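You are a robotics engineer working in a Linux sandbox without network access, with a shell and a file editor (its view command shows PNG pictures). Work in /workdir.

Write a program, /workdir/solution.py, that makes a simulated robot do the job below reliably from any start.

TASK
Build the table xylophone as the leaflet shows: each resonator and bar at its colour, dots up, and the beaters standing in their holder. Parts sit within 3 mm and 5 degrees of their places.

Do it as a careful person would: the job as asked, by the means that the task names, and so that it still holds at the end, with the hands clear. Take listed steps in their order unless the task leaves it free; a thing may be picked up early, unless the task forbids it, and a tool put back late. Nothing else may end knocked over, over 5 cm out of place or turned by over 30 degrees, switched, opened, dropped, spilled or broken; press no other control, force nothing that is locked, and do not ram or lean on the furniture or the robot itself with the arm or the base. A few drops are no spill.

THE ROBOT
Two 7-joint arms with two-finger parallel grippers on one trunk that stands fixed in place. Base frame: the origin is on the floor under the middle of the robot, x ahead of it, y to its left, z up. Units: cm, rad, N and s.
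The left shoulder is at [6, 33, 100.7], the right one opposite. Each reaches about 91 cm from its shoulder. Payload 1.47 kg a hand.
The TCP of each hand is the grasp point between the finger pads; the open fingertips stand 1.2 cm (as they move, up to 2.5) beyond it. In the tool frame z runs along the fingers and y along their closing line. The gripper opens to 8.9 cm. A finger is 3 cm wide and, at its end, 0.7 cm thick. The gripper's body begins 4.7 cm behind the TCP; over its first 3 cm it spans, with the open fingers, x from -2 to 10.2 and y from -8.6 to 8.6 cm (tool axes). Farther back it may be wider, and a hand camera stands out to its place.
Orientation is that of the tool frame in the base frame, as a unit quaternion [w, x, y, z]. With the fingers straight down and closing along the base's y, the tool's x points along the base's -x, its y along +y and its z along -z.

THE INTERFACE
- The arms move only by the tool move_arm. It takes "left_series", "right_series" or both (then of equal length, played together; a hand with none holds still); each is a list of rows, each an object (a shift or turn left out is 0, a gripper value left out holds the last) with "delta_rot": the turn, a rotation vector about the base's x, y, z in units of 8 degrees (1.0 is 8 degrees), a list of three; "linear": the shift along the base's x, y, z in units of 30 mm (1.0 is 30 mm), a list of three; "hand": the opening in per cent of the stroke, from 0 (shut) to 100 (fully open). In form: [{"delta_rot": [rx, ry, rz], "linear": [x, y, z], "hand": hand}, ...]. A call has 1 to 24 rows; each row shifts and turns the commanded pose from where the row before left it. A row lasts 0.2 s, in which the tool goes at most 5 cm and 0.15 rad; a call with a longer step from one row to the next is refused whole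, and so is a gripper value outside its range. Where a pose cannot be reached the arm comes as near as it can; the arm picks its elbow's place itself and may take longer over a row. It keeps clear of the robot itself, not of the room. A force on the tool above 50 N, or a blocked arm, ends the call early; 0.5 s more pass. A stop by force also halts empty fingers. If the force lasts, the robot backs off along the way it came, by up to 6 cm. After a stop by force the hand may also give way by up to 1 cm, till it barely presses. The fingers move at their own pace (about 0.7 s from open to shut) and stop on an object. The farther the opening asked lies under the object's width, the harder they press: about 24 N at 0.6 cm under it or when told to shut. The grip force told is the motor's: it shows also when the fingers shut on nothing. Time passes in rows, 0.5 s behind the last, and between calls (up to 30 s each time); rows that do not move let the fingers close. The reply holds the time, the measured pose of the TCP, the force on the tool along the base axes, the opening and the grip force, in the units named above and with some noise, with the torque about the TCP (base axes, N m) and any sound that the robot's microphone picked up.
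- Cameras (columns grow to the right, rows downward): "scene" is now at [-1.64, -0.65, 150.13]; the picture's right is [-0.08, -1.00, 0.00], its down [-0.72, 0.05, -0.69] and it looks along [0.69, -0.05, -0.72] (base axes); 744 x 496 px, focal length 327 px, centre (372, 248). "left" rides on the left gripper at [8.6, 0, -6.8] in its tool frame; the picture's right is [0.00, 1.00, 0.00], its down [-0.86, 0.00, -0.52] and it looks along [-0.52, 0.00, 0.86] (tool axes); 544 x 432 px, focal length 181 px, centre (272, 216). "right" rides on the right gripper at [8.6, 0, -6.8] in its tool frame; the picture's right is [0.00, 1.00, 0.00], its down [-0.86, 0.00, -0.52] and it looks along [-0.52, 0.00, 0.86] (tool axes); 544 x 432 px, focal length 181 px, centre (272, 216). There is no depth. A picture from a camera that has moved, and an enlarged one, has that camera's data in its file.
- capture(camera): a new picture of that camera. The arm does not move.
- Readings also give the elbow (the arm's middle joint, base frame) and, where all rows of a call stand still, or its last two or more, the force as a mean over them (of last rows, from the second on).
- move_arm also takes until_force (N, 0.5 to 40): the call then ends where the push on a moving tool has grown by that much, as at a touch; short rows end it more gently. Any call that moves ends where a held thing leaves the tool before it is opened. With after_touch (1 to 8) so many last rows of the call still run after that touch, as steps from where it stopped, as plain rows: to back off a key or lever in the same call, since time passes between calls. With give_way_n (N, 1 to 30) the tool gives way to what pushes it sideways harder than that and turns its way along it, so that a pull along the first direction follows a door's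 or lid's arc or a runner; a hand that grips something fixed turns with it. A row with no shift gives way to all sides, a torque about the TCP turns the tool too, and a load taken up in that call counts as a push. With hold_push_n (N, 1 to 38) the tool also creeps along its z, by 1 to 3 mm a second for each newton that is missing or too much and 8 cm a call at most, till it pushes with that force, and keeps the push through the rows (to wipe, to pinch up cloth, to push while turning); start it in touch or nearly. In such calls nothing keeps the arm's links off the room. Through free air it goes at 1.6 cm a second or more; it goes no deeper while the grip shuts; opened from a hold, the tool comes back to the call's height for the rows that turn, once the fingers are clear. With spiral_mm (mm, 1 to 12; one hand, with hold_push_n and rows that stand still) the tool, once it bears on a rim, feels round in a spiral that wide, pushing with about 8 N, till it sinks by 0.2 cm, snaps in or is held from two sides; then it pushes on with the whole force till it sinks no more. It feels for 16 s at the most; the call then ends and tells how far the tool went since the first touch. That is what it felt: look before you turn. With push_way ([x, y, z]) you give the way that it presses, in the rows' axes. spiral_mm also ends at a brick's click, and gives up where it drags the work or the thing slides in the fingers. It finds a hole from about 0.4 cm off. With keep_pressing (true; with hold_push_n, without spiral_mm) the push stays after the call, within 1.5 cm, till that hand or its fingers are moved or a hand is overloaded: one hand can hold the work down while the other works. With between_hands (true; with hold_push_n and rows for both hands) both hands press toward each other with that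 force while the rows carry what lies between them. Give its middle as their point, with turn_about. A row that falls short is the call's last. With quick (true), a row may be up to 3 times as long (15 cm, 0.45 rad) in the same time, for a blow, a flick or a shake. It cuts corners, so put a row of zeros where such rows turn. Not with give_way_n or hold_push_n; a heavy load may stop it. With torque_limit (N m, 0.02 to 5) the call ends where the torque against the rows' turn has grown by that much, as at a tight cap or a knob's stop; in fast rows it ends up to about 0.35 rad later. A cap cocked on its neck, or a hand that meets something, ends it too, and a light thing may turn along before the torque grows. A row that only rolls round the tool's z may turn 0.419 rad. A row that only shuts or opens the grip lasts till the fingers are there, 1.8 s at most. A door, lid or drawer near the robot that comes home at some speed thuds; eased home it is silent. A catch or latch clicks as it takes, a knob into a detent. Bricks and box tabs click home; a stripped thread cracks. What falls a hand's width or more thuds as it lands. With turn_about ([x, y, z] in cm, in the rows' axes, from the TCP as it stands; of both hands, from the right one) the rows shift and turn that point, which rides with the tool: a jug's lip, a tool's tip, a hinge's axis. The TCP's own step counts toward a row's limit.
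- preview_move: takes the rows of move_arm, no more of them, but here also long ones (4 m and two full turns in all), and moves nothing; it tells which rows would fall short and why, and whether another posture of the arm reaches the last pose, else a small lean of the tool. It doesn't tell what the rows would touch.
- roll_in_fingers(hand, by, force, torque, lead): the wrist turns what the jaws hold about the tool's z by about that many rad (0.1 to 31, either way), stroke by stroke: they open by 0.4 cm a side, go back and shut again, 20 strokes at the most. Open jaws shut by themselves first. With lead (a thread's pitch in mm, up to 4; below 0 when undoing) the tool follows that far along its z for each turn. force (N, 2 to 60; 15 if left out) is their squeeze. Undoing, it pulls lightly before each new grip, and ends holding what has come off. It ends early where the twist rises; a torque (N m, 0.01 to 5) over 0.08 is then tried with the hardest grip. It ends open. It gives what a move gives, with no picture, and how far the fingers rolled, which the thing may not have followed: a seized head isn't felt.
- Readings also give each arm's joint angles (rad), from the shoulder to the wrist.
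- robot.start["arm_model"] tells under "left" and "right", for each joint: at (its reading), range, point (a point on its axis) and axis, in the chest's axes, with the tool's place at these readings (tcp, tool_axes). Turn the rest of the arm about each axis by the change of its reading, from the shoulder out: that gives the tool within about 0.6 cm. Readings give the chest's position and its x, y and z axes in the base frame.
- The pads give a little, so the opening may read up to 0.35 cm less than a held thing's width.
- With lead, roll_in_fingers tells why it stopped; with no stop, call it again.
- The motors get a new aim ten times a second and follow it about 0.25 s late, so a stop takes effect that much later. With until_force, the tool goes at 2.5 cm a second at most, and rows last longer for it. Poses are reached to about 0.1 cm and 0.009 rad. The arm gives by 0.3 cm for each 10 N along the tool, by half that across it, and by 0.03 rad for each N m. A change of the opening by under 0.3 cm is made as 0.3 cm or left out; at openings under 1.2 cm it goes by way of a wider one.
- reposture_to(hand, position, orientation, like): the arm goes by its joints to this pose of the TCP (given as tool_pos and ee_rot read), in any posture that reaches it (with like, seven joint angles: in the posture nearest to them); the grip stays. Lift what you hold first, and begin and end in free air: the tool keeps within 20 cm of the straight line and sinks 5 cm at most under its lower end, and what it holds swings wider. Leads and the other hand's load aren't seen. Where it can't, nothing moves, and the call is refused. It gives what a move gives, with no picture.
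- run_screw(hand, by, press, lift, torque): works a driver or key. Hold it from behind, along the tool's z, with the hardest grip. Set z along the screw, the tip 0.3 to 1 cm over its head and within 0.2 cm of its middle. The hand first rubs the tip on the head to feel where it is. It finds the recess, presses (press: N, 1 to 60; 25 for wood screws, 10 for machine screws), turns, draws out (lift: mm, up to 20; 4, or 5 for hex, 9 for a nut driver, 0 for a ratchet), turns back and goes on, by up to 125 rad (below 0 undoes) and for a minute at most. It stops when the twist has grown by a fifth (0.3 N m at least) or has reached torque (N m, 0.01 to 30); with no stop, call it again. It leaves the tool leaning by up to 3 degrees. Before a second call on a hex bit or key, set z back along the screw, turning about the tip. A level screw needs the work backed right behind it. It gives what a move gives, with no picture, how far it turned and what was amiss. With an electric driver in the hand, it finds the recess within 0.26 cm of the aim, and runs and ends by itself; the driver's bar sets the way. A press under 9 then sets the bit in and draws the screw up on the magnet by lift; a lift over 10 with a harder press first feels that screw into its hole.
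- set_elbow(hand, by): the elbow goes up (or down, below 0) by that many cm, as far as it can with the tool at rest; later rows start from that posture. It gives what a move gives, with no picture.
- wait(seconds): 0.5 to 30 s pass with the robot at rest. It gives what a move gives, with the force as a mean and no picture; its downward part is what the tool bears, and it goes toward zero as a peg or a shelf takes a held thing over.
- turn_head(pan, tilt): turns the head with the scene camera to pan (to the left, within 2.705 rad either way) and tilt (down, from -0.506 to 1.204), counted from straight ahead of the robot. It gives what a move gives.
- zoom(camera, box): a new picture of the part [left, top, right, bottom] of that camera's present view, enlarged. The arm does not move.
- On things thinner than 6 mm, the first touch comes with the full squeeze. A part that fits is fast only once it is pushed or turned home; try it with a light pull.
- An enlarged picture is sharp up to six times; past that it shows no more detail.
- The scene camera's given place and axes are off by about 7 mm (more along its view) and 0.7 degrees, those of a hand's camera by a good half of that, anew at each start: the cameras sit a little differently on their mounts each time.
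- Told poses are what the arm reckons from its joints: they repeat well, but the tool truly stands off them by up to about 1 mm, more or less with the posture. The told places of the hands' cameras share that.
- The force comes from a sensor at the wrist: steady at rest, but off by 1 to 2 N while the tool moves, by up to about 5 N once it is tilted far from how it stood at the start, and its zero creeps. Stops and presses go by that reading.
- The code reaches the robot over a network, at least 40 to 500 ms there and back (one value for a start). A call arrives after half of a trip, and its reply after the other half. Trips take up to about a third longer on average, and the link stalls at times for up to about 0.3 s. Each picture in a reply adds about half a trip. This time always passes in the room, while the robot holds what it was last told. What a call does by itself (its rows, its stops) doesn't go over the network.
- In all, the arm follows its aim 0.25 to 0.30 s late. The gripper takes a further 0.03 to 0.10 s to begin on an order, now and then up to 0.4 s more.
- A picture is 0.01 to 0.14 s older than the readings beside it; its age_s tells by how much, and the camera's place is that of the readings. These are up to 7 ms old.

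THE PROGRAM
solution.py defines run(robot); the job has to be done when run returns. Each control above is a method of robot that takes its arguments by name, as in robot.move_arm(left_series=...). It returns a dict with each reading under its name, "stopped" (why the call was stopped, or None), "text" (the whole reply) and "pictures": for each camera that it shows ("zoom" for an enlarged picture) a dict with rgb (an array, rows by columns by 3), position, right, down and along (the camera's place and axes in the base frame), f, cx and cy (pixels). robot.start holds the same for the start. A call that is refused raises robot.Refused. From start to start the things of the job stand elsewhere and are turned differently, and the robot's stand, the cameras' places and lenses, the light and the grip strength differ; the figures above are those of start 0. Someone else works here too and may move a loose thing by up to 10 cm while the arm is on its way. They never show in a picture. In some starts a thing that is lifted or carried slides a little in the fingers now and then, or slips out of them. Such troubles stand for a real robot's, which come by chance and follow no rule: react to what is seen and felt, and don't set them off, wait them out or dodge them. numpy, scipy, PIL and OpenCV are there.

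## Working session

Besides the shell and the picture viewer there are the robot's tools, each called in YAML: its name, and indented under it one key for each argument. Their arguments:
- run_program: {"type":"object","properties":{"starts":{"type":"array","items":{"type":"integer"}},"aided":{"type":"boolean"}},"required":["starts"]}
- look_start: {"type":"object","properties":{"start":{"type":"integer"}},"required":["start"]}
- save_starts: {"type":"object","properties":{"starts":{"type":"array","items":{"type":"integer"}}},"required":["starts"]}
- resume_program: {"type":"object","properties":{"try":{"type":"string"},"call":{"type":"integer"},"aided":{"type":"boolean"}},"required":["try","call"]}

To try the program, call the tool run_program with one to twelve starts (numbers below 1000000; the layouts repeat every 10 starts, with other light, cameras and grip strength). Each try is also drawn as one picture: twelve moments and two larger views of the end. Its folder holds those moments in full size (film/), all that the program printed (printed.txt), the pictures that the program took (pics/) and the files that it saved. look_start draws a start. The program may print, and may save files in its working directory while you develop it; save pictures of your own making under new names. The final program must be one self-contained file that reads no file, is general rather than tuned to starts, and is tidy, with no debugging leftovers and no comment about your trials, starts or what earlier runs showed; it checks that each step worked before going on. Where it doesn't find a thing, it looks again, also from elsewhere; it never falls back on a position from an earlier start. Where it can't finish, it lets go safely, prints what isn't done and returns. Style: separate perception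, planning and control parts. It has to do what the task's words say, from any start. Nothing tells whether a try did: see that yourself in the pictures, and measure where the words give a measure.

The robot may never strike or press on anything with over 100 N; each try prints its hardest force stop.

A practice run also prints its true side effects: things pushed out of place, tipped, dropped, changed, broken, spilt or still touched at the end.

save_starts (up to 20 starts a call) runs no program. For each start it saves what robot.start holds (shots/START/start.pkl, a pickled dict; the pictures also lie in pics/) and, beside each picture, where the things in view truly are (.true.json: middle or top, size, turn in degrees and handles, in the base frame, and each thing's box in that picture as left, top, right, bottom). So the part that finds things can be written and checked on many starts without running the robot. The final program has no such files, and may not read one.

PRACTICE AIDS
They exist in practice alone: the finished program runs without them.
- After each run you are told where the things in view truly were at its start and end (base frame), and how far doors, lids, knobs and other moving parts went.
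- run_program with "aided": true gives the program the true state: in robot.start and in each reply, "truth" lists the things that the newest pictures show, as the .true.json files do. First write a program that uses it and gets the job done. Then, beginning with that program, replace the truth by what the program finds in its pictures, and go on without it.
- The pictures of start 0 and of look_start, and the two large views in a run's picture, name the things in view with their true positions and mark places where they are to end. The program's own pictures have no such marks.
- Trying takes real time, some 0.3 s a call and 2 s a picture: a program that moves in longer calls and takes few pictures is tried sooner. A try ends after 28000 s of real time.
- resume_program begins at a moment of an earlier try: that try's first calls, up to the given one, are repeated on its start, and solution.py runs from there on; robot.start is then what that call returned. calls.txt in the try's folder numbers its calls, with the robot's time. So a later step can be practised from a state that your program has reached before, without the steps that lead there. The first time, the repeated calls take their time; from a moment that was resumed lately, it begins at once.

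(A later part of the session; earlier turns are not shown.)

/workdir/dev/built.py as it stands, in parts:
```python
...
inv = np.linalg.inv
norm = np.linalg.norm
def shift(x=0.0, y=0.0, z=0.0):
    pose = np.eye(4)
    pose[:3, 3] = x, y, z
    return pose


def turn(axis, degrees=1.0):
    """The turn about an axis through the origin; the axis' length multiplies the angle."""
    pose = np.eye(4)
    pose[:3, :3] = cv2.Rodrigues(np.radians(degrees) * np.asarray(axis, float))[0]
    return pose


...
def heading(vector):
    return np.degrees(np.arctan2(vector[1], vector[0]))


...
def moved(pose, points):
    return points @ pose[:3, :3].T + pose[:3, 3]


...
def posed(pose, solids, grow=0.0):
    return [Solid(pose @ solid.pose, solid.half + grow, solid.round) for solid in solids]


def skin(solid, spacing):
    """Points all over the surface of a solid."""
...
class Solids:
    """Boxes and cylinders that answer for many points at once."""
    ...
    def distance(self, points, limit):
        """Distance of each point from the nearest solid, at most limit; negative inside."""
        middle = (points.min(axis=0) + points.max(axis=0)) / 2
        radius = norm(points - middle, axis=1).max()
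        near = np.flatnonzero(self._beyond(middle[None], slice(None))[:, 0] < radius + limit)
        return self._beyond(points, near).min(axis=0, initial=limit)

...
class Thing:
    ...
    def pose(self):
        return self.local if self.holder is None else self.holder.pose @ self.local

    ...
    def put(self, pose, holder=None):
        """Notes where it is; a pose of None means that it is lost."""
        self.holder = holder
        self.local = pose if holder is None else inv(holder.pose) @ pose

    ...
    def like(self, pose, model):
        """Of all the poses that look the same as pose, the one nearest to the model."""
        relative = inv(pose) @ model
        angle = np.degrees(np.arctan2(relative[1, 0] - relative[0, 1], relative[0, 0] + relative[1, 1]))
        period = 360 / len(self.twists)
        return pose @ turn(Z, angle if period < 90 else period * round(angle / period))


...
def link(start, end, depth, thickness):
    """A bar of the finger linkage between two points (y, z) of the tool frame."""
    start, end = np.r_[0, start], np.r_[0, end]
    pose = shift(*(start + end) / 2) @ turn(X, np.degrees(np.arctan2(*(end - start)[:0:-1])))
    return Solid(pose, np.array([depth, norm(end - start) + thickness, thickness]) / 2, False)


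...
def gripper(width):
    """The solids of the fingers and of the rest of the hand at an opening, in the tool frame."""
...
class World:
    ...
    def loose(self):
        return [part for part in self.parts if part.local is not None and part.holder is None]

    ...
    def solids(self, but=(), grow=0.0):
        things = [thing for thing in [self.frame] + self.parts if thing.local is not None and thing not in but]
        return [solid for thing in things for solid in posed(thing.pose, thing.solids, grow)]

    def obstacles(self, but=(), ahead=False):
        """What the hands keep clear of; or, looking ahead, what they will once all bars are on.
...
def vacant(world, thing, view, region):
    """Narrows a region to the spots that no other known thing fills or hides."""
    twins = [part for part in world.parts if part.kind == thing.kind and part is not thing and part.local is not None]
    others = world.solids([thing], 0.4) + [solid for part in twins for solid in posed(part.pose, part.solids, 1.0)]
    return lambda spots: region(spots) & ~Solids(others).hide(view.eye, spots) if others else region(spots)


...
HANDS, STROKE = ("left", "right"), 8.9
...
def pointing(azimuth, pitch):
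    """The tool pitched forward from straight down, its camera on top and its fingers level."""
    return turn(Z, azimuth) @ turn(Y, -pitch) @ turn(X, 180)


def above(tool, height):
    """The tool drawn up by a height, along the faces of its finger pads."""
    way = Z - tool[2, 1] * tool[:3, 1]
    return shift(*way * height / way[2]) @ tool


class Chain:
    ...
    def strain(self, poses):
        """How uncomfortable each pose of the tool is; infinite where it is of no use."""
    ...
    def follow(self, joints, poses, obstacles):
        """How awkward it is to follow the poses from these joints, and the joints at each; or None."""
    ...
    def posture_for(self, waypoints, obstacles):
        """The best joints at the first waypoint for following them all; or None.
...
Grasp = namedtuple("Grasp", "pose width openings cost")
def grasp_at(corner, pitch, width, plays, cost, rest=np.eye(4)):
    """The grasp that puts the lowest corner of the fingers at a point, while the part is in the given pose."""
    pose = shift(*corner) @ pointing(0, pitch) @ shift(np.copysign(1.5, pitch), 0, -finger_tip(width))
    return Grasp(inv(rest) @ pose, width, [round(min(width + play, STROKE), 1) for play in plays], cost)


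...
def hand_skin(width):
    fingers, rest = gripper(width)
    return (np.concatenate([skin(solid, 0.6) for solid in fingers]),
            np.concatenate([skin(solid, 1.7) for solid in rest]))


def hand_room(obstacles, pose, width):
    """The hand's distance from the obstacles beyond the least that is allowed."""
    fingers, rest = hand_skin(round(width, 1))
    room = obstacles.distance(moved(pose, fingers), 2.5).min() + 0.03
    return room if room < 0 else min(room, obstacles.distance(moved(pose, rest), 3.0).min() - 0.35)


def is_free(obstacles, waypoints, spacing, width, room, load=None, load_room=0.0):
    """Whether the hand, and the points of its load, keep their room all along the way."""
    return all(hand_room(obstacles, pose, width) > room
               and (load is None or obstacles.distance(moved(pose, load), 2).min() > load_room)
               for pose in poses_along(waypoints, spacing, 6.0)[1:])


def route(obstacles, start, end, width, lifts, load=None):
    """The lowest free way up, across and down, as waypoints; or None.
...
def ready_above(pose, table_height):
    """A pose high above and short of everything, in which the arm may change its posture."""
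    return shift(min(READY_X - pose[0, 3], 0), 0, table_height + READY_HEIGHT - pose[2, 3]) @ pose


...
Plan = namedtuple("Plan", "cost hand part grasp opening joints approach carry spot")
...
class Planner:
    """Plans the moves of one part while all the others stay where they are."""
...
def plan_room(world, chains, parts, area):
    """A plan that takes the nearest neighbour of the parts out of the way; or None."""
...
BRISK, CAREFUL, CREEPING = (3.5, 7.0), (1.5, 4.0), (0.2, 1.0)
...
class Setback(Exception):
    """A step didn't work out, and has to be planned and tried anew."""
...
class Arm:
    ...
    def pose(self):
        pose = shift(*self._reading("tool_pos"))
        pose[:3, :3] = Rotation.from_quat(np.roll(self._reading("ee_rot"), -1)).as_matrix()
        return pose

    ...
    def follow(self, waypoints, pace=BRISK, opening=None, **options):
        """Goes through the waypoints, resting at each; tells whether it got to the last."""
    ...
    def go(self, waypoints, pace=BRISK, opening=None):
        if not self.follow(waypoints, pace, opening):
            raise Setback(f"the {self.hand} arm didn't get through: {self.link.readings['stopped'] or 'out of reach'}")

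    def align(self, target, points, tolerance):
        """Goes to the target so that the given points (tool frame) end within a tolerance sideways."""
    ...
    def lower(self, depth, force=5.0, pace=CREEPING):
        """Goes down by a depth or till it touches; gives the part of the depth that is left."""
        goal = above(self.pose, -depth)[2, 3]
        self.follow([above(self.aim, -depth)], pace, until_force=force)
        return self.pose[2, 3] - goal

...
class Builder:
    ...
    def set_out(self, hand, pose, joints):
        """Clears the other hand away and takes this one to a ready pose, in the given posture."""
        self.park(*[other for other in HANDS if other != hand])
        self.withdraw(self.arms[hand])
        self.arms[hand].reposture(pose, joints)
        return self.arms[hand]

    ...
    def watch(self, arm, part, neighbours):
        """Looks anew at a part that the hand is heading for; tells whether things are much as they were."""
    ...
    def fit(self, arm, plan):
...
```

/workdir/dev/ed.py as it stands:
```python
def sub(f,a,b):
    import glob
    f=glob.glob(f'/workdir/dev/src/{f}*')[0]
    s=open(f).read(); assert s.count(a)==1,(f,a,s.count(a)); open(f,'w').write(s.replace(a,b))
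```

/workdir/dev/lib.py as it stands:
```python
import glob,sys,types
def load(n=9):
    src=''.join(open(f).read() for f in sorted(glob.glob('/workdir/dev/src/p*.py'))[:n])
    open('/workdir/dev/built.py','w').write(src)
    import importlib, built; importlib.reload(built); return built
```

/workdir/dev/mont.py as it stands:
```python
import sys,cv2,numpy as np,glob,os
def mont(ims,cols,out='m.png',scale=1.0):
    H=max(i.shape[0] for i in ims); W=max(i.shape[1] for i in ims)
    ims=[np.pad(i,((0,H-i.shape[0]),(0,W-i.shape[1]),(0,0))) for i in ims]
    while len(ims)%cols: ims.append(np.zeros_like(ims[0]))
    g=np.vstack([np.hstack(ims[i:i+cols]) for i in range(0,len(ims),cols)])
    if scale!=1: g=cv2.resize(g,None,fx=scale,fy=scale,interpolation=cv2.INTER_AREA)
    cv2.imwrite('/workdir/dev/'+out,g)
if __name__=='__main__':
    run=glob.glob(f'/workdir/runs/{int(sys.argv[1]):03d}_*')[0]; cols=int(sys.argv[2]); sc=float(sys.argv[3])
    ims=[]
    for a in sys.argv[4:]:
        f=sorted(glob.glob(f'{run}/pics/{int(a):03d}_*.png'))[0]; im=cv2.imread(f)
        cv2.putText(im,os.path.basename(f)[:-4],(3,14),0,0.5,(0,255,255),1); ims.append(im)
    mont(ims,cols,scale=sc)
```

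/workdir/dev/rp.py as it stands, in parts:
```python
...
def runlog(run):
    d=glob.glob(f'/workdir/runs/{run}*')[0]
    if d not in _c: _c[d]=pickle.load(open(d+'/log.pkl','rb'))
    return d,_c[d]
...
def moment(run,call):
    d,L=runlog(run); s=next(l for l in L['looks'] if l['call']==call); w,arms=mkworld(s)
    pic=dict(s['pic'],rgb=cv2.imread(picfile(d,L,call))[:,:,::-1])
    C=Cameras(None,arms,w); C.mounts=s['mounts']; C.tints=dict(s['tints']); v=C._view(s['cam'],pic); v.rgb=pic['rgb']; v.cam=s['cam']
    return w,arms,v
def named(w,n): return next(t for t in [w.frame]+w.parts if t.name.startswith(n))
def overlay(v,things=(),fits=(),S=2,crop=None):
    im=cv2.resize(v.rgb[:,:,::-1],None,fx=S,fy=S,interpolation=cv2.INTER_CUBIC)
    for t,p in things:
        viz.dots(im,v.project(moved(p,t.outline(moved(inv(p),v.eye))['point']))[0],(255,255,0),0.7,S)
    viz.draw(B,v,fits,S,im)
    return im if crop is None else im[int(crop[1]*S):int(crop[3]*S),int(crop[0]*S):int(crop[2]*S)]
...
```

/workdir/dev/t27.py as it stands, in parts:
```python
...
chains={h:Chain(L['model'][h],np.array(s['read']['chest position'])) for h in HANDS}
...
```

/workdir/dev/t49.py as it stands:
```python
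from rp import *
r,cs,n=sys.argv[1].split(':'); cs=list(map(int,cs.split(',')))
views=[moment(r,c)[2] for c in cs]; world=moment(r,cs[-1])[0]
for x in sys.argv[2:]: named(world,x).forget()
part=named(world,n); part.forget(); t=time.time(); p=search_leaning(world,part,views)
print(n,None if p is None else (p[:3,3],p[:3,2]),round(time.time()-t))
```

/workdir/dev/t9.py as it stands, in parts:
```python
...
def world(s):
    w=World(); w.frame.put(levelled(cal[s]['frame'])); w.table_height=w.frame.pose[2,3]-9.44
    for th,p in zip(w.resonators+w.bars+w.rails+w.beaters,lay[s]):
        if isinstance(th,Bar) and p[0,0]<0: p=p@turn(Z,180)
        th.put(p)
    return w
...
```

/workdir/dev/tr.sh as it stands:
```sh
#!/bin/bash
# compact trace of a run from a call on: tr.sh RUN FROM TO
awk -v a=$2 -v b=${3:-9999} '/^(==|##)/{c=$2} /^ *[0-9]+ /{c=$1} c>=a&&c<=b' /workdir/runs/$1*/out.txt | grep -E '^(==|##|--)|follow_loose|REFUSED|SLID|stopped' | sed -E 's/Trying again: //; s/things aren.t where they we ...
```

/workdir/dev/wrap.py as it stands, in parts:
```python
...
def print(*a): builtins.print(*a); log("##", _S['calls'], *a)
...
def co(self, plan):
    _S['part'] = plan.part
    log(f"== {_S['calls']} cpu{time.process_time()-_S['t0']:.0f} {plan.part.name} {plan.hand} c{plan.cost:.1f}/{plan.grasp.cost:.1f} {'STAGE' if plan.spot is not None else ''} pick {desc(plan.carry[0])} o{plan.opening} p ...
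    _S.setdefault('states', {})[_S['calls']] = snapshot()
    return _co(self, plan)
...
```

View /workdir/dev/m.png

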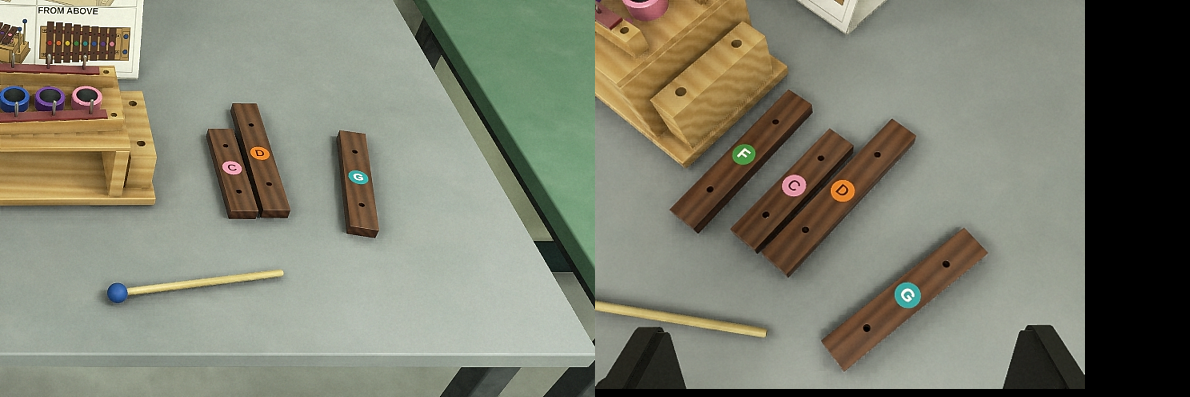

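```bash
cd /workdir/dev; awk '/^== 279/{f=1} f&&n++<19' ../runs/026_start42/out.txt | grep -v " look " | cut -c1-140; ./tr.sh 026_start46 56 216 | cut -c1-125; awk '/^== 475/{f=1} f&&n++<45' ../runs/026_start48/out.txt | grep -v " look " | tail -22| cut -c1-125
```

```text
== 279 cpu22 beater 1 right c2.2/0.7 STAGE pick [ 65.64 -17.44  77.12] az92.2 p42.0 r0.0 o2.4 place [54.71 25.17 77.27] az60.0 p42.0 r0.0
 280 t472 move l n10 [ 60.03   3.24 105.86] az-0.3 p56.7 r-0.1 w6.16 F[0.4, -0.1, 0.2]   
 281 t476 repo l n0 [ 38.    55.99 107.98] az0.1 p45.1 r-0.1 w6.16 F[0.3, -0.1, 0.2]   
 282 t479 repo r n0 [ 59.98 -17.46 105.96] az92.1 p41.8 r0.2 w4.97 F[1.8, 0.8, 0.7]   
 283 t482 move r n9 [ 65.66 -17.38  86.09] az92.5 p42.4 r-0.3 w2.37 F[2.0, 1.1, 0.9]   
       follow_loose beater 1 [-0.1   0.26 -0.02 -0.01 -0.   -0.08] s0.84 n124
 285 t484 move r n6 [ 65.6  -17.15  79.59] az92.6 p42.3 r-0.4 w2.37 F[2.0, 0.5, 0.9]   
       follow_loose beater 1 [ 0.01  0.02  0.02  0.04 -0.   -0.14] s0.94 n117
 287 t486 move r n2 [ 65.59 -17.15  79.6 ] az92.6 p42.3 r-0.4 w2.37 F[2.0, 0.4, 0.7]   
 288 t489 move r n12 [ 65.63 -17.13  77.87] az91.7 p42.3 r0.2 w2.37 F[1.8, 0.9, 0.8] G stopped in row 12 (right hand): the force on the tool
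 289 t490 move r n11 [ 65.64 -17.15  77.86] az91.7 p42.3 r0.2 w2.37 F[1.0, 0.5, 0.9] G stopped in row 4 (right hand): the force on the tool 
 290 t491 move r n2 [ 65.65 -17.15  78.01] az92.0 p42.3 r0.1 w2.37 F[2.0, 1.1, 0.9]   
## 290 Trying again: the fingers met something beside the beater 1.
 291 t495 move r n13 [ 59.95 -17.09 105.93] az92.6 p42.2 r-0.2 w2.37 F[1.8, 1.0, 0.7]   
 292 t498 repo r n0 [ 38.04 -56.   107.95] az0.2 p45.1 r-0.1 w2.37 F[-1.3, 1.5, 0.2]   
 56 t118 move l n16 [59.1 31.5 94.6] az-7.3 p50.0 w2.4 F[0.4, 0.0, -0.1] STOP left the
## 56 the left arm didn't get through: STOP left the
== 93 orange res left c2.2/0.5 STAGE pick [49.5 23.5 94.3] az-128.5 p27.0 r-6.9 o5.0 place [ 57.7 -26.0 77.3] az-60.0 p28.3
 fl orange res [ 0.3 -0.3 0. 0.2 0.1 0.2] s0.0 n3
## 98 MOVED.
== 134 orange res left c2.2/0.5 STAGE pick [49.3 24.7 92.8] az-103.8 p30.2 r-18.1 o5.0 place [ 57.7 -26.0 77.3] az-60.0 p28.3
 fl orange res [-0.5 0.2 -0. -0.5 -0.2 -0.5] s0.0 n6
## 139 MOVED.
== 176 orange res left c2.2/0.5 STAGE pick [48.7 23.9 94.2] az-94.2 p34.8 r-20.6 o5.0 place [ 57.7 -26.0 77.3] az-60.0 p28.3
 fl orange res [-0.1 -0.1 -0. 0.0 0. 0.0] s0.0 n4
## 181 MOVED.
-- 199 exam orange res [62.3 28.7 75.7] z[-0.6 -0.7 0.0] -> [59.4 27.6 80.2] z[ 0.0 -0.6 0.7] LEAN 21s
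== 199 orange res left c0.4/0.0 STAGE pick [59.2 27.2 81.9] az-37.6 p10.9 r-7.1 o5.0 place [ 59.4 -29.3 82.8] az-50.0 p50.0
 fl orange res [ 0.1 -0.1 -0.0 0.0 -0.4 -0.4 ] s0.8 n94
 fl orange res [ 0.0 -0.0 -0.0 -0.1 1.4 1.3] s0.6 n73
 213 t504 move l n13 [ 59.5 -29.4 82.7] az-50.5 p49.8 w3.4 F[0.0, -0.3, 0.3] G STOP force
 fl orange res [ 0.1 0.0 -0.0 -0. -0. 0. ] s1.0 n101
== 216 orange res left c0.4/0.0 pick [ 59.5 -29.3 82.7] az-45.9 p50.0 o5.0 place [77.6 12.2 86.3] az-38.1 p49.9
 490 t850 move l n7 [ 72.77 -18.87  93.88] az-29.0 p46.0 r-0.7 w0.77 F[0.3, -0.3, -0.2]   
       follow_held beater 2 [ 0.04  0.06 -0.   -0.18 -0.16  0.  ] s0.98 n45
       follow_frame frame [-0.04 -0.07  0.06 -0.47  0.48 -0.11] s0.75 n356
       follow_held beater 2 [ 0.05  0.06 -0.   -0.32 -0.38  0.01] s0.99 n89
 493 t852 move l n2 [ 72.81 -19.36  92.62] az-28.5 p45.5 r0.0 w0.77 F[0.2, -0.5, -0.4]   
 494 t853 move l n2 [ 72.89 -19.26  92.57] az-28.3 p45.5 r0.1 w0.77 F[0.3, -0.4, -0.1]   
 495 t859 move l n24 [ 72.85 -19.24  87.78] az-28.3 p45.5 r0.1 w0.77 F[0.4, -0.5, -0.3] G  
 496 t860 move l n4 [ 72.9  -19.21  87.29] az-28.4 p45.5 r-0.0 w0.77 F[0.1, -0.5, 1.1] G  
       follow_held beater 2 [ 0.03  0.04  0.    0.3  -0.31 -0.  ] s0.70 n14
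       SLID None
 498 t866 move l n24 [ 66.99 -12.92  93.35] az-38.4 p33.9 r-33.1 w0.77 F[0.4, -0.3, -0.3]   
 499 t872 move l n24 [59.64 -5.3  91.12] az-59.9 p41.9 r0.4 w0.77 F[0.5, 0.1, -0.1]   
 500 t874 move l n10 [59.69 -5.33 78.94] az-59.8 p41.9 r0.4 w0.77 F[0.5, -0.1, -0.2]   
       follow_held beater 2 [-0.07 -0.05  0.01 -0.12 -0.08  0.13] s0.97 n63
 502 t876 move l n2 [59.76 -5.27 77.74] az-59.9 p41.9 r0.4 w0.77 F[0.4, -0.2, -0.2]   
 503 t878 move l n13 [59.78 -5.21 76.97] az-60.1 p41.9 r0.5 w0.77 F[0.9, -0.1, 0.4] G stopped in row 8 (left hand): the force
 504 t879 move l n1 [59.77 -5.21 76.96] az-60.1 p41.9 r0.5 w3.15 F[0.4, 0.0, 0.1]   
 505 t881 move l n4 [59.8  -5.23 80.99] az-59.9 p41.9 r0.4 w3.15 F[0.7, 0.0, -0.3]   
       follow_loose beater 2 [ 0.1  -0.05 -0.01  0.02 -0.01  0.4 ] s0.96 n101
## 506 Trying again: the beater 2 isn't in the fingers as it was.
 507 t884 move l n12 [ 59.76  -5.24 106.01] az-59.9 p41.9 r0.4 w3.15 F[0.6, 0.0, -0.3]   
 508 t887 repo l n0 [ 37.99  55.96 107.97] az-0.1 p45.0 r0.1 w3.15 F[0.5, -0.2, 0.1]   
```

```bash
cd /workdir/dev; export OMP_NUM_THREADS=1; ./tr.sh 026_start42 291 330 | cut -c1-120 | grep -v " fl "; python3 - <<'E'
from rp import *
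r='026_start42'; w,a,v=moment(r,286); P=shift(65.63,-17.13,77.87)@pointing(91.7,42.3)
fing,rest=gripper(2.4)
for t in [w.frame]+w.parts:
    if t.local is None: continue
    for k,s in enumerate(posed(t.pose,t.solids)):
        for i,h in enumerate(fing+rest):
            pts=moved(P,skin(h,0.4)); d=Solids([s]).distance(pts,3)
            if d.min()<1.0: print(t.name,k,'hand',i,round(d.min(),2),pts[d.argmin()])
print([ (t.name,t.pose[:2,3]) for t in w.loose() if abs(t.pose[1,3]+28)<14], w.frame.pose[:3,3])
mont([overlay(moment(r,c)[2],[(t,t.pose) for t in w.loose()],S=1.1) for c in (284,286)],2)
E
```

```text
== 297 beater 1 right c1.9/0.3 STAGE pick [ 65.5 -17.1 76.9] az92.0 p42.0 o1.7 place [54.7 25.1 77.0] az60.0 p42.0
 304 t516 move r n12 [ 65.5 -17.1 77.7] az91.9 p41.9 w1.6 F[1.7, 0.6, 0.5] G STOP force
 305 t518 move r n11 [ 65.5 -17.1 77.7] az91.9 p41.9 w1.6 F[0.7, -0.2, 1.1] G STOP force
## 306 the fingers met something beside the beater 1.
== 313 beater 1 right c1.8/0.3 STAGE pick [ 65.5 -17.1 76.9] az91.9 p42.0 o2.4 place [54.7 25.1 77.0] az60.0 p42.0
 320 t544 move r n12 [ 65.5 -17.2 77.6] az91.0 p41.9 w2.3 F[2.1, 0.5, 1.0] G STOP force
 321 t545 move r n11 [ 65.5 -17.2 77.6] az90.8 p41.8 w2.3 F[0.8, 0.2, 1.1] G STOP force
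## 322 the fingers met something beside the beater 1.
== 329 beater 2 left c2.7/0.7 STAGE pick [65.0 11.7 77.1] az-76.1 p30.7 r-7.5 o1.7 place [57.4 29.8 77.3] az60.0 p30.0
frame 3 hand 4 0.26 [ 70.59 -19.32  80.74]
frame 3 hand 5 0.85 [ 70.61 -19.74  81.2 ]
beater 1 0 hand 0 0.91 [ 66.81 -16.53  75.02]
beater 1 0 hand 2 0.72 [ 64.41 -16.6   75.02]
[('orange bar', array([ 74.14, -39.1 ])), ('green bar', array([ 75.71, -26.08])), ('pink bar', array([ 72.5 , -33.43])), ('beater 1', array([ 65.64, -19.84]))] [77.98  2.91 83.47]
```

View /workdir/dev/m.png

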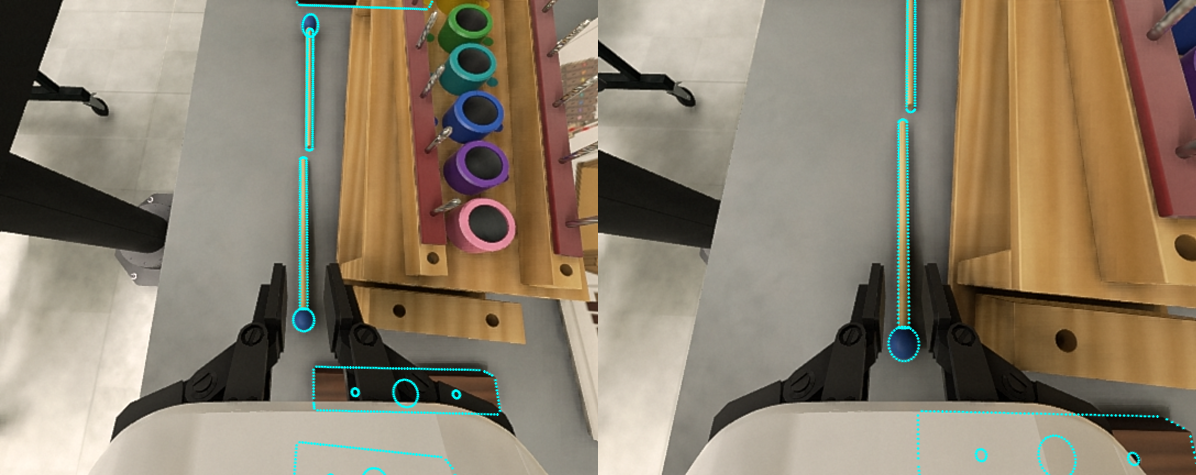

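```bash
cd /workdir/dev; export OMP_NUM_THREADS=1; grep -E "^ (288|304|320) " ../runs/026_start42/out.txt | cut -c1-80; python3 - <<'E'
from rp import *
r='026_start42'; w,a,v=moment(r,286); fr=posed(w.frame.pose,w.frame.solids)
for P,o in ((shift(65.63,-17.13,77.87)@pointing(91.7,42.3),2.4),(shift(65.55,-17.15,77.75)@pointing(91.9,41.9),1.7),(shift(65.55,-17.2,77.65)@pointing(91.0,41.9),2.4)):
    fing,rest=gripper(o); out=[]
    for i,h in enumerate(fing+rest):
        pts=moved(P,skin(h,0.3)); d=Solids(w.solids([named(w,'beater 1')])).distance(pts,3)
        if d.min()<1.3: out.append((i,round(d.min(),2),np.round(moved(inv(P),pts[d.argmin()]),1).tolist()))
    print(out, hand_room(w.obstacles([named(w,'beater 1')]),above(P,-0.75),o))
print(len(hand_skin(2.4)[0]),len(hand_skin(2.4)[1]))
E
```

```text
 288 t489 move r n12 [ 65.63 -17.13  77.87] az91.7 p42.3 r0.2 w2.37 F[1.8, 0.9, 
 304 t516 move r n12 [ 65.56 -17.18  77.73] az91.9 p41.9 r0.2 w1.68 F[1.7, 0.6, 
 320 t544 move r n12 [ 65.56 -17.2   77.69] az91.0 p41.9 r0.6 w2.37 F[2.1, 0.5, 
[(1, np.float64(1.28), [-1.0, 2.4, 1.6]), (4, np.float64(0.22), [-0.0, 4.7, -3.6]), (5, np.float64(0.84), [0.1, 4.9, -4.3]), (10, np.float64(1.2), [-0.0, 5.1, -4.7])] 0.014064091885885754
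[(4, np.float64(0.43), [0.0, 4.8, -4.0]), (5, np.float64(0.82), [0.1, 5.1, -4.4]), (10, np.float64(1.12), [0.0, 5.1, -4.7])] 0.034934409186683224
[(1, np.float64(1.21), [-1.0, 2.4, 1.6]), (4, np.float64(0.22), [0.3, 5.0, -3.8]), (5, np.float64(0.78), [0.1, 4.9, -4.3]), (10, np.float64(1.13), [0.3, 5.1, -4.7])] -0.01571061663682316
436 792
```

```bash
cd /workdir/dev; export OMP_NUM_THREADS=1; cp -r src src_v6; PYTHONPATH=. python3 - <<'E'
from ed import sub
sub('p2','''    elbow = (half + 4.2 - 0.9 * (width / 8.9) ** 4, tip - 7.5)''','''    elbow = np.array([half + 4.2 - 0.9 * (width / 8.9) ** 4, tip - 7.5])''')
sub('p2','''link((half + 0.9, tip - 4.6), elbow, 2.8, 1.3), link''','''link((half + 0.9, tip - 4.6), elbow + (-0.1, 0.3), 2.8, 1.7), link''')
sub('p3','''    return fit.pose if fit.support > 0.4 and fit.count > 15 else None


def follow_hole''','''    return fit.pose if fit.support > 0.4 and fit.count > 11 else None


def follow_hole''')
sub('p3','''def quality(view, thing, fit):''','''def borne(world, part, pose):
    """Whether the part would rest on the table or on something else, rather than float."""
    points = np.concatenate([skin(solid, 1.0) for solid in posed(pose, part.solids)])
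    height = points[:, 2].min() - world.table_height
    return height > -0.8 and min(height, Solids(world.solids([part])).distance(points, 1.0).min()) < 0.8


def quality(view, thing, fit):''')
sub('p3','''        if merit > 0.4 and fit.count > 30 and fit.cover > 0.8 * part.least_cover:''','''        if merit > 0.4 and fit.count > 30 and fit.cover > 0.8 * part.least_cover and borne(world, part, fit.pose):''')
sub('p3','''vacant(world, part, view, within_reach), 1)]
''','''vacant(world, part, view, within_reach), 1)
                 if borne(world, part, pose)]
''')
sub('p4','''    spot = shift(min(point[0], 85), point[1], world.table_height + 26)''','''    spot = shift(np.clip(point[0], 56, 85), point[1], world.table_height + 26)''')
E
python3 - <<'E'
from rp import *
r='026_start46'; d,L=runlog(r); print([(l['call'],l['cam'][0],int(l['pic']['f'])) for l in L['looks'] if 56<l['call']<94])
w,a,v=moment('026_start42',286)
for P,o in ((shift(65.63,-17.13,77.87)@pointing(91.7,42.3),2.4),(shift(65.55,-17.15,77.75)@pointing(91.9,41.9),1.7)):
    print(Solids(w.solids([named(w,'beater 1')])).distance(moved(P,skin(gripper(o)[1][0],0.3)),3).min())
E
(python3 t9.py 0 0 10 11 12 13 14 > new9d_a.txt 2>&1 & python3 t9.py 0 0 15 16 17 18 19 > new9d_b.txt 2>&1; wait); cat new9d_?.txt | grep -E "^[0-9]| A |STAGE|NO" | cut -c1-100; cat new9c_?.txt | grep -c STAGE
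```

```text
[(60, 's', 305), (61, 's', 916), (62, 's', 916), (63, 's', 916), (65, 's', 305), (66, 's', 916), (67, 's', 916), (68, 's', 916), (70, 's', 305), (71, 's', 916), (72, 's', 916), (73, 's', 916), (76, 'l', 181), (80, 'l', 181), (82, 'l', 181), (84, 'l', 181), (89, 'r', 181), (91, 'r', 181), (93, 'r', 181)]
0.02119864037838015
0.13726724112520294
10
 A  beater 1        l STAGE [56.  7.] c2.4/0.3 pick az-98 p30 r0 o1.7 place az40 p30 r0 lift12 1.6s
 A  beater 2        r STAGE [58. -7.] c2.4/1.1 pick az71 p33 r15 o1.7 place az60 p30 r0 lift2 1.5s
  orange bar      r STAGE [65. 24.] c0.9/0.3 pick az-3 p48 r-0 o4.5 place az15 p48 r0 lift15 4.0s
11
 A  beater 1        l STAGE [56.  7.] c2.8/0.7 pick az-93 p31 r-7 o3.2 place az40 p30 r0 lift11 1.7s
 A  beater 2        r STAGE [56. -5.] c2.3/0.7 pick az89 p43 r7 o3.2 place az40 p42 r0 lift2 1.7s
12
 A  beater 1        r STAGE [56. 16.] c2.3/1.0 pick az79 p31 r7 o1.7 place az80 p30 r0 lift5 2.0s
 A  beater 2        l STAGE [56. -1.] c2.9/0.7 pick az-76 p31 r-7 o1.7 place az60 p30 r0 lift15 1.8s
13
 A  beater 1        l STAGE [ 59. -22.] c2.2/0.6 pick az-91 p52 r-0 o3.2 place az-80 p52 r0 lift9 1.
 A  beater 2        r STAGE [56.  5.] c1.2/0.0 pick az87 p42 r0 o3.2 place az60 p42 r0 lift2 1.8s
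 A  beater 1        r STAGE [56. 16.] c2.0/0.0 pick az-80 p42 r0 o3.2 place az80 p42 r0 lift3 1.5s
14
 A  beater 1        r STAGE [ 56. -17.] c1.5/0.0 pick az97 p42 r0 o3.2 place az40 p42 r0 lift2 1.6s
 A  beater 2        l STAGE [56.  7.] c1.8/0.0 pick az-74 p42 r0 o3.2 place az40 p42 r0 lift12 1.5s
  orange bar      r STAGE [62.  0.] c0.4/0.0 pick az3 p56 r-0 o4.5 place az-0 p56 r0 lift12 2.0s
15
 A  beater 1        r STAGE [56. 23.] c2.2/0.7 pick az83 p43 r7 o1.7 place az60 p42 r0 lift5 1.9s
 A  beater 2        l STAGE [ 53. -23.] c2.6/1.1 pick az-68 p46 r-22 o1.7 place az-60 p42 r0 lift2 1
16
 A  beater 1        l STAGE [ 56. -29.] c2.1/0.6 pick az-89 p52 r-0 o3.2 place az-60 p52 r0 lift9 1.
 A  beater 2        r STAGE [59. 16.] c1.6/0.2 pick az89 p42 r-0 o3.2 place az80 p42 r0 lift5 1.6s
17
 A  beater 1        l STAGE [ 53. -23.] c2.3/0.8 pick az-84 p44 r-15 o1.7 place az-60 p42 r0 lift3 3
 A  beater 2        r STAGE [56. -1.] c1.7/0.3 pick az86 p42 r-0 o3.2 place az60 p42 r0 lift2 1.7s
18
 A  beater 1        l STAGE [53. 23.] c2.7/0.7 pick az-74 p31 r-7 o1.7 place az60 p30 r0 lift14 1.9s
 A  beater 2        r STAGE [56.  5.] c1.6/0.3 pick az87 p42 r0 o3.2 place az60 p42 r0 lift2 1.8s
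19
 A  beater 1        l STAGE [53. 23.] c2.3/0.3 pick az-87 p30 r-0 o1.7 place az60 p30 r0 lift14 2.0s
 A  beater 2        r STAGE [ 55. -21.] c1.4/0.0 pick az91 p42 r0 o3.2 place az20 p42 r0 lift2 1.8s
23
```

```bash
cd /workdir/dev; export OMP_NUM_THREADS=1; PYTHONPATH=. python3 - <<'E'
from ed import sub
sub('p4','''Plan = namedtuple("Plan", "cost hand part grasp opening joints approach carry spot")''','''Plan = namedtuple("Plan", "cost hand part grasp opening joints approach carry spot dragged", defaults=[False])''')
sub('p4','''            ready = ready_above(pick.pose, self.world.table_height)
            lift = max(9.0, moved(start, self.points)[:, 2].max() + 6.0 - pick.pose[2, 3])
            approach = carry and route(self.obstacles, ready, pick.pose, pick.opening, (0, lift))
            if approach and (joints := self.chains[hand].posture_for(approach + carry[1:], self.obstacles)) is not None:
                return Plan(cost, hand, part, grasp, pick.opening, joints, approach[:-1] + [above(pick.pose, lift)], carry, spot)
            if len(tried) > 14:
''','''            if carry and (way_in := self._way_in(hand, start, carry, pick.opening)):
                return Plan(cost, hand, part, grasp, pick.opening, *way_in, carry, spot)
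            if len(tried) > 14:
''')
sub('p4','''    def transfer(self, start, spot=None, limit=10.0):''','''    def _way_in(self, hand, start, carry, opening):
        """The posture and the approach for a carry that begins with the part at the start; or None."""
        lift = max(9.0, moved(start, self.points)[:, 2].max() + 6.0 - carry[0][2, 3])
        approach = route(self.obstacles, ready_above(carry[0], self.world.table_height), carry[0], opening, (0, lift))
        joints = approach and self.chains[hand].posture_for(approach + carry[1:], self.obstacles)
        return None if joints is None else (joints, approach[:-1] + [above(carry[0], lift)])

    def transfer(self, start, spot=None, limit=10.0):''')
sub('p4','''

def plan_next(world, chains, parts, area, failed):
    """A plan for one of the parts: an easy way before an awkward one, straight before roundabout."""
''','''
    def _slides(self, area):
        """The shifts along the table that give the part clearly more room, the best first."""
        start, others, found = self.part.pose, Solids(self.world.solids([self.part])), []

        def room_and_depth(offset):
            middle = moved(start, self.part.middle) + offset
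            return (others.distance(moved(start, self.points) + offset, 2.5).min(),
                    min(cv2.pointPolygonTest(area, tuple(middle[:2]), True), 4.0))

        first_room, first_depth = room_and_depth(0)
        for angle in heading(start[:3, 0]) + np.arange(0, 360, 15):
            for offset in np.outer(np.arange(1, 21), turn(Z, angle)[:3, 0]):
                room, depth = room_and_depth(offset)
                if room < min(first_room, 0.3) - 0.1 or depth < first_depth - 3:
                    break
                found.append((0.06 * norm(offset) - room - 0.1 * depth, room, offset))
        return [offset for _, room, offset in sorted(found, key=lambda slide: slide[0]) if room > first_room + 0.5]

    def drag(self, area):
        """A plan that draws a low part clear of its neighbours, with the shut fingers on its top; or None."""
        part, middle = self.part, moved(self.part.pose, self.part.middle)
        points, everything = moved(part.pose, self.points), self.world.obstacles()
        top = points[norm((points - middle)[:, :2], axis=1) < 1.2, 2].max()
        slides = self._slides(area)[:6] if top < self.world.table_height + 3.8 else []
        tools = [shift(*middle[:2], top) @ turn(Z, azimuth) @ grasp_at((0, 0, 0), pitch, 0, (), 0).pose
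                 for azimuth in range(-90, 91, 15) for pitch in (50, 35, 62)]
        tools = [tool for tool in tools if hand_room(everything, above(tool, 0.4), 0) > 0.1]
        for offset in slides:
            strokes = [np.array([tool, shift(*offset) @ tool]) for tool in tools]
            options = [(self.chains[hand].strain(stroke).sum(), hand, list(stroke)) for hand in HANDS for stroke in strokes]
            for cost, hand, stroke in sorted(options, key=lambda option: option[0])[:8]:
                if cost < np.inf and is_free(self.obstacles, stroke, 1.2, 0, 0) and (way_in := self._way_in(hand, part.pose, stroke, 0)):
                    grasp = Grasp(inv(part.pose) @ stroke[0], 0, [0], 0)
                    return Plan(cost, hand, part, grasp, 0, *way_in, stroke, shift(*offset) @ part.pose, dragged=True)
        return None


def plan_next(world, chains, parts, area, failed):
    """A plan that moves one of the parts, if need be in a way that has failed before, or else makes room."""
    plan = plan_move(world, chains, parts, area, failed)
    if failed and not plan:
        plan = plan_move(world, chains, parts, area, [])
    return plan or plan_room(world, chains, parts, area, failed)


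def plan_move(world, chains, parts, area, failed):
    """A plan for one of the parts, or None: an easy way before an awkward one, straight before roundabout."""
''')
sub('p4','''    return plan_next(world, chains, parts, area, []) if failed else plan_room(world, chains, parts, area)
''','''    return None
''')
sub('p4','''def plan_room(world, chains, parts, area):
    """A plan that takes the nearest neighbour of the parts out of the way; or None."""
''','''def plan_room(world, chains, parts, area, failed):
    """A plan that drags one of the parts clear, or takes their nearest neighbour out of the way; or None."""
    for part in parts:
        if sum(plan.dragged for plan in failed if plan.part is part) < 3 and (plan := Planner(world, chains, part).drag(area)):
            return plan
''')
sub('p5','''    def grip(self, opening):''','''    def wipe(self, offset, force):
        """Moves along the table while it presses down."""
        self.follow([shift(*offset) @ self.aim], (0.4, 1.0), hold_push_n=force, push_way=[0, 0, -1])
        self.aim = self.pose

    def grip(self, opening):''')
sub('p6','''    def take(self, arm, plan):
        part, grasp = plan.part, plan.grasp
        planned, in_hand = plan.carry[0] @ inv(grasp.pose), inv(grasp.pose)
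        self.set_out(plan.hand, plan.approach[0], plan.joints)
        arm.go(plan.approach[1:], opening=plan.opening)
        for close in (False, True):
            if not self.watch(arm, part, neighbours=not close):
                raise Setback("things aren't where they were")
            target = part.like(part.pose, planned) @ inv(in_hand)
            arm.align(above(target, 2.5), np.zeros((1, 3)), min((plan.opening - grasp.width) / 5, 0.15) if close else 0.3)
        if''','''    def home_in(self, arm, plan, tolerances):
        """Comes to just above the part, with a new look for each tolerance; gives the tool's pose at the part."""
        self.set_out(plan.hand, plan.approach[0], plan.joints)
        arm.go(plan.approach[1:], opening=plan.opening)
        for count, tolerance in enumerate(tolerances):
            if not self.watch(arm, plan.part, neighbours=not count):
                raise Setback("things aren't where they were")
            target = plan.part.like(plan.part.pose, plan.carry[0] @ inv(plan.grasp.pose)) @ plan.grasp.pose
            arm.align(above(target, 2.5), np.zeros((1, 3)), tolerance)
        return target

    def drag(self, arm, plan):
        """Draws a part to its spot with the shut fingers pressed on its top."""
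        part, offset = plan.part, (plan.carry[-1] - plan.carry[0])[:3, 3]
        self.home_in(arm, plan, [0.3])
        if arm.lower(3.3, 3.0) < 0.15:
            raise Setback(f"the fingers didn't meet the {part.name}")
        arm.wipe(offset, 6.0)
        part.put(shift(*offset) @ part.pose)
        arm.go([above(arm.aim, 9.0)], CAREFUL)
        if not self.watch(arm, part, neighbours=True):
            raise Setback(f"the {part.name} didn't slide as planned")

    def take(self, arm, plan):
        part, grasp = plan.part, plan.grasp
        target = self.home_in(arm, plan, [0.3, min((plan.opening - grasp.width) / 5, 0.15)])
        if''')
sub('p6','''        held = inv(arm.pose) @ part.like(part.pose, planned)
        centred = np.r_[0, (in_hand - held)[1, 3], 0, 0, 0, 0]
''','''        held = inv(arm.pose) @ target @ inv(grasp.pose)
        centred = np.r_[0, (inv(grasp.pose) - held)[1, 3], 0, 0, 0, 0]
''')
sub('p6','''        arm, part = self.arms[plan.hand], plan.part
        try:
''','''        arm, part = self.arms[plan.hand], plan.part
        if plan.dragged:
            return self.drag(arm, plan)
        try:
''')
E
sed -i "s/{'STAGE' if plan.spot is not None else ''}/{'STAGE' if plan.spot is not None else ''}{'DRAG' * plan.dragged}/" wrap.py
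cat t27.py; python3 t27.py 026_start45 end "orange b"; python3 t49.py 026_start46:61,62,63:orange\ r
```

```text
from t9 import *
from rp import runlog,mkworld,named
d,L=runlog(sys.argv[1]); s=L['states'][int(sys.argv[2])] if sys.argv[2]!='end' else L['end']; w,_=mkworld(s); area=s['area']
chains={h:Chain(L['model'][h],np.array(s['read']['chest position'])) for h in HANDS}
todo=[named(w,n) for n in sys.argv[3:]]
for p in todo: print(p.name,p.pose[:3,3],p.pose[:3,2])
for n in range(7):
    t=time.time(); plan=plan_next(w,chains,todo,area,[])
    if not plan: print('FAIL',time.time()-t); break
    show(plan,t)
    if plan.spot is None: seat(w,plan.part); todo.remove(plan.part)
    else: plan.part.put(plan.spot)
    if not todo: break
orange bar [ 77.64 -36.21  75.46] [ 0. -0.  1.]
  orange bar      r STAGE [ 77. -38.] c0.0/0.0 pick az-0 p35 r0 o0 place az-0 p35 r0 lift0 0.5s
  orange bar      r  c0.7/0.0 pick az-1 p56 r-0 o4.5 place az0 p56 r-0 lift16 0.7s
orange r (array([59.07, 27.36, 80.46]), array([ 0.06, -0.66,  0.75])) 73
```

```bash
cd /workdir/dev; wc -l src/*.py; cat harness.py; cat mk.py; ls ../runs | tail -15
```

```text
   155 src/p1_geometry.py
   442 src/p2_things.py
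   427 src/p3_perception.py
   498 src/p4_planning.py
   158 src/p5_control.py
   414 src/p6_job.py
  2094 total

# ---------------- test harness ----------------
import random
_R = random.Random()
def scramble(b, part, seq):
    far = Solids([box((0, 1), (0, 1), (0, 1))]); keep = part.lays, part.halfway
    try:
        for lays in seq:
            part.lays = part.halfway = lays
            plan = Planner(b.world, b.chains, part).aside(b.area, far)
            if not plan: print('SCRAMBLE no plan', part.name); break
            log('-- scramble'); b.carry_out(plan)
            if part.local is None: print('SCRAMBLE lost', part.name); break
    except Setback as e: print('SCRAMBLE setback', e)
    part.lays, part.halfway = keep; part.forget(); log('-- scrambled')
_complete = Builder.complete; _done = set()
def complete(self, step):
    w = self.world; key = step[0].name
    if TEST == 'odd' and key not in _done:
        _done.add(key); p = _R.choice(step)
        if key == w.resonators[4].name: scramble(self, p, [p.halfway, [p.rests[2]]])
        if key == w.rails[0].name: scramble(self, min(step, key=lambda r: r.pose[0, 3]), [[shift(z=0.9) @ turn(Y, _R.choice((-58, 58)))]])
        if key == w.bars[0].name: scramble(self, p, [p.halfway, yawed(p.rests[1], range(-180, 180, 15))])
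        if key == w.bars[4].name: scramble(self, p, [p.halfway, yawed(p.rests[2], range(-180, 180, 15))])
    try: return _complete(self, step)
    except Stuck as e:
        if isinstance(step[0], Rail): raise
        print('STUCK', e)
        if step[0] is w.beaters[0]: raise
Builder.complete = complete
_go = Arm.go
def go(self, waypoints, pace=BRISK, opening=None):
    f = sys._getframe(1)
    if TEST == 'drop' and f.f_code.co_name == 'carry_out' and pace is BRISK and _R.random() < RATE and _S.get('drops', 0) < MOST and any(k in f.f_locals['part'].name for k in KINDS):
        _S['drops'] = _S.get('drops', 0) + 1
        poses = poses_along([self.aim] + waypoints, 1.0, 7.0); n = min(int(len(poses) * 0.8), _R.randrange(0, 17))
        keep = [q for q in waypoints if any(np.allclose(q, x, atol=1e-6) for x in poses[:n])]
        _go(self, keep + [poses[n]]); self.grip(self.width + 1.2); w = self.width; self.grip(0.1)
        print('DROPPED', f.f_locals['part'].name, self.pose[:3, 3])
        raise Setback('dropped')
    return _go(self, waypoints, pace, opening)
Arm.go = go
"""mk.py [final | RUN CALL]"""
import glob,sys,pickle,base64
src=''.join(open(f).read() for f in sorted(glob.glob('/workdir/dev/src/p*.py')))
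test=None
if sys.argv[1:2]==['test']: test=sys.argv[2]; del sys.argv[1:3]
if sys.argv[1:]!=['final']:
    res='RESUME=None\n'
    if sys.argv[1:]:
        L=pickle.load(open(glob.glob(f'/workdir/runs/{sys.argv[1]}*')[0]+'/log.pkl','rb')); s=L['states'][int(sys.argv[2])]; s['model']=L['model']
        res=f"import base64,pickle\nRESUME=pickle.loads(base64.b64decode({base64.b64encode(pickle.dumps(s))!r}))\n"
    src+='\n'+res+open('/workdir/dev/wrap.py').read()
if test: src+=f"\nTEST={test.split(':')[0]!r}\nRATE,MOST,KINDS={test.split(':')[1] if ':' in test else '0.25,4,[str()]'}\n"+open('/workdir/dev/harness.py').read()
open('/workdir/solution.py','w').write(src); compile(src,'s','exec')
024_start36
025_start31
025_start34
025_start35
025_start37
026_start40
026_start41
026_start42
026_start43
026_start44
026_start45
026_start46
026_start47
026_start48
026_start49
```

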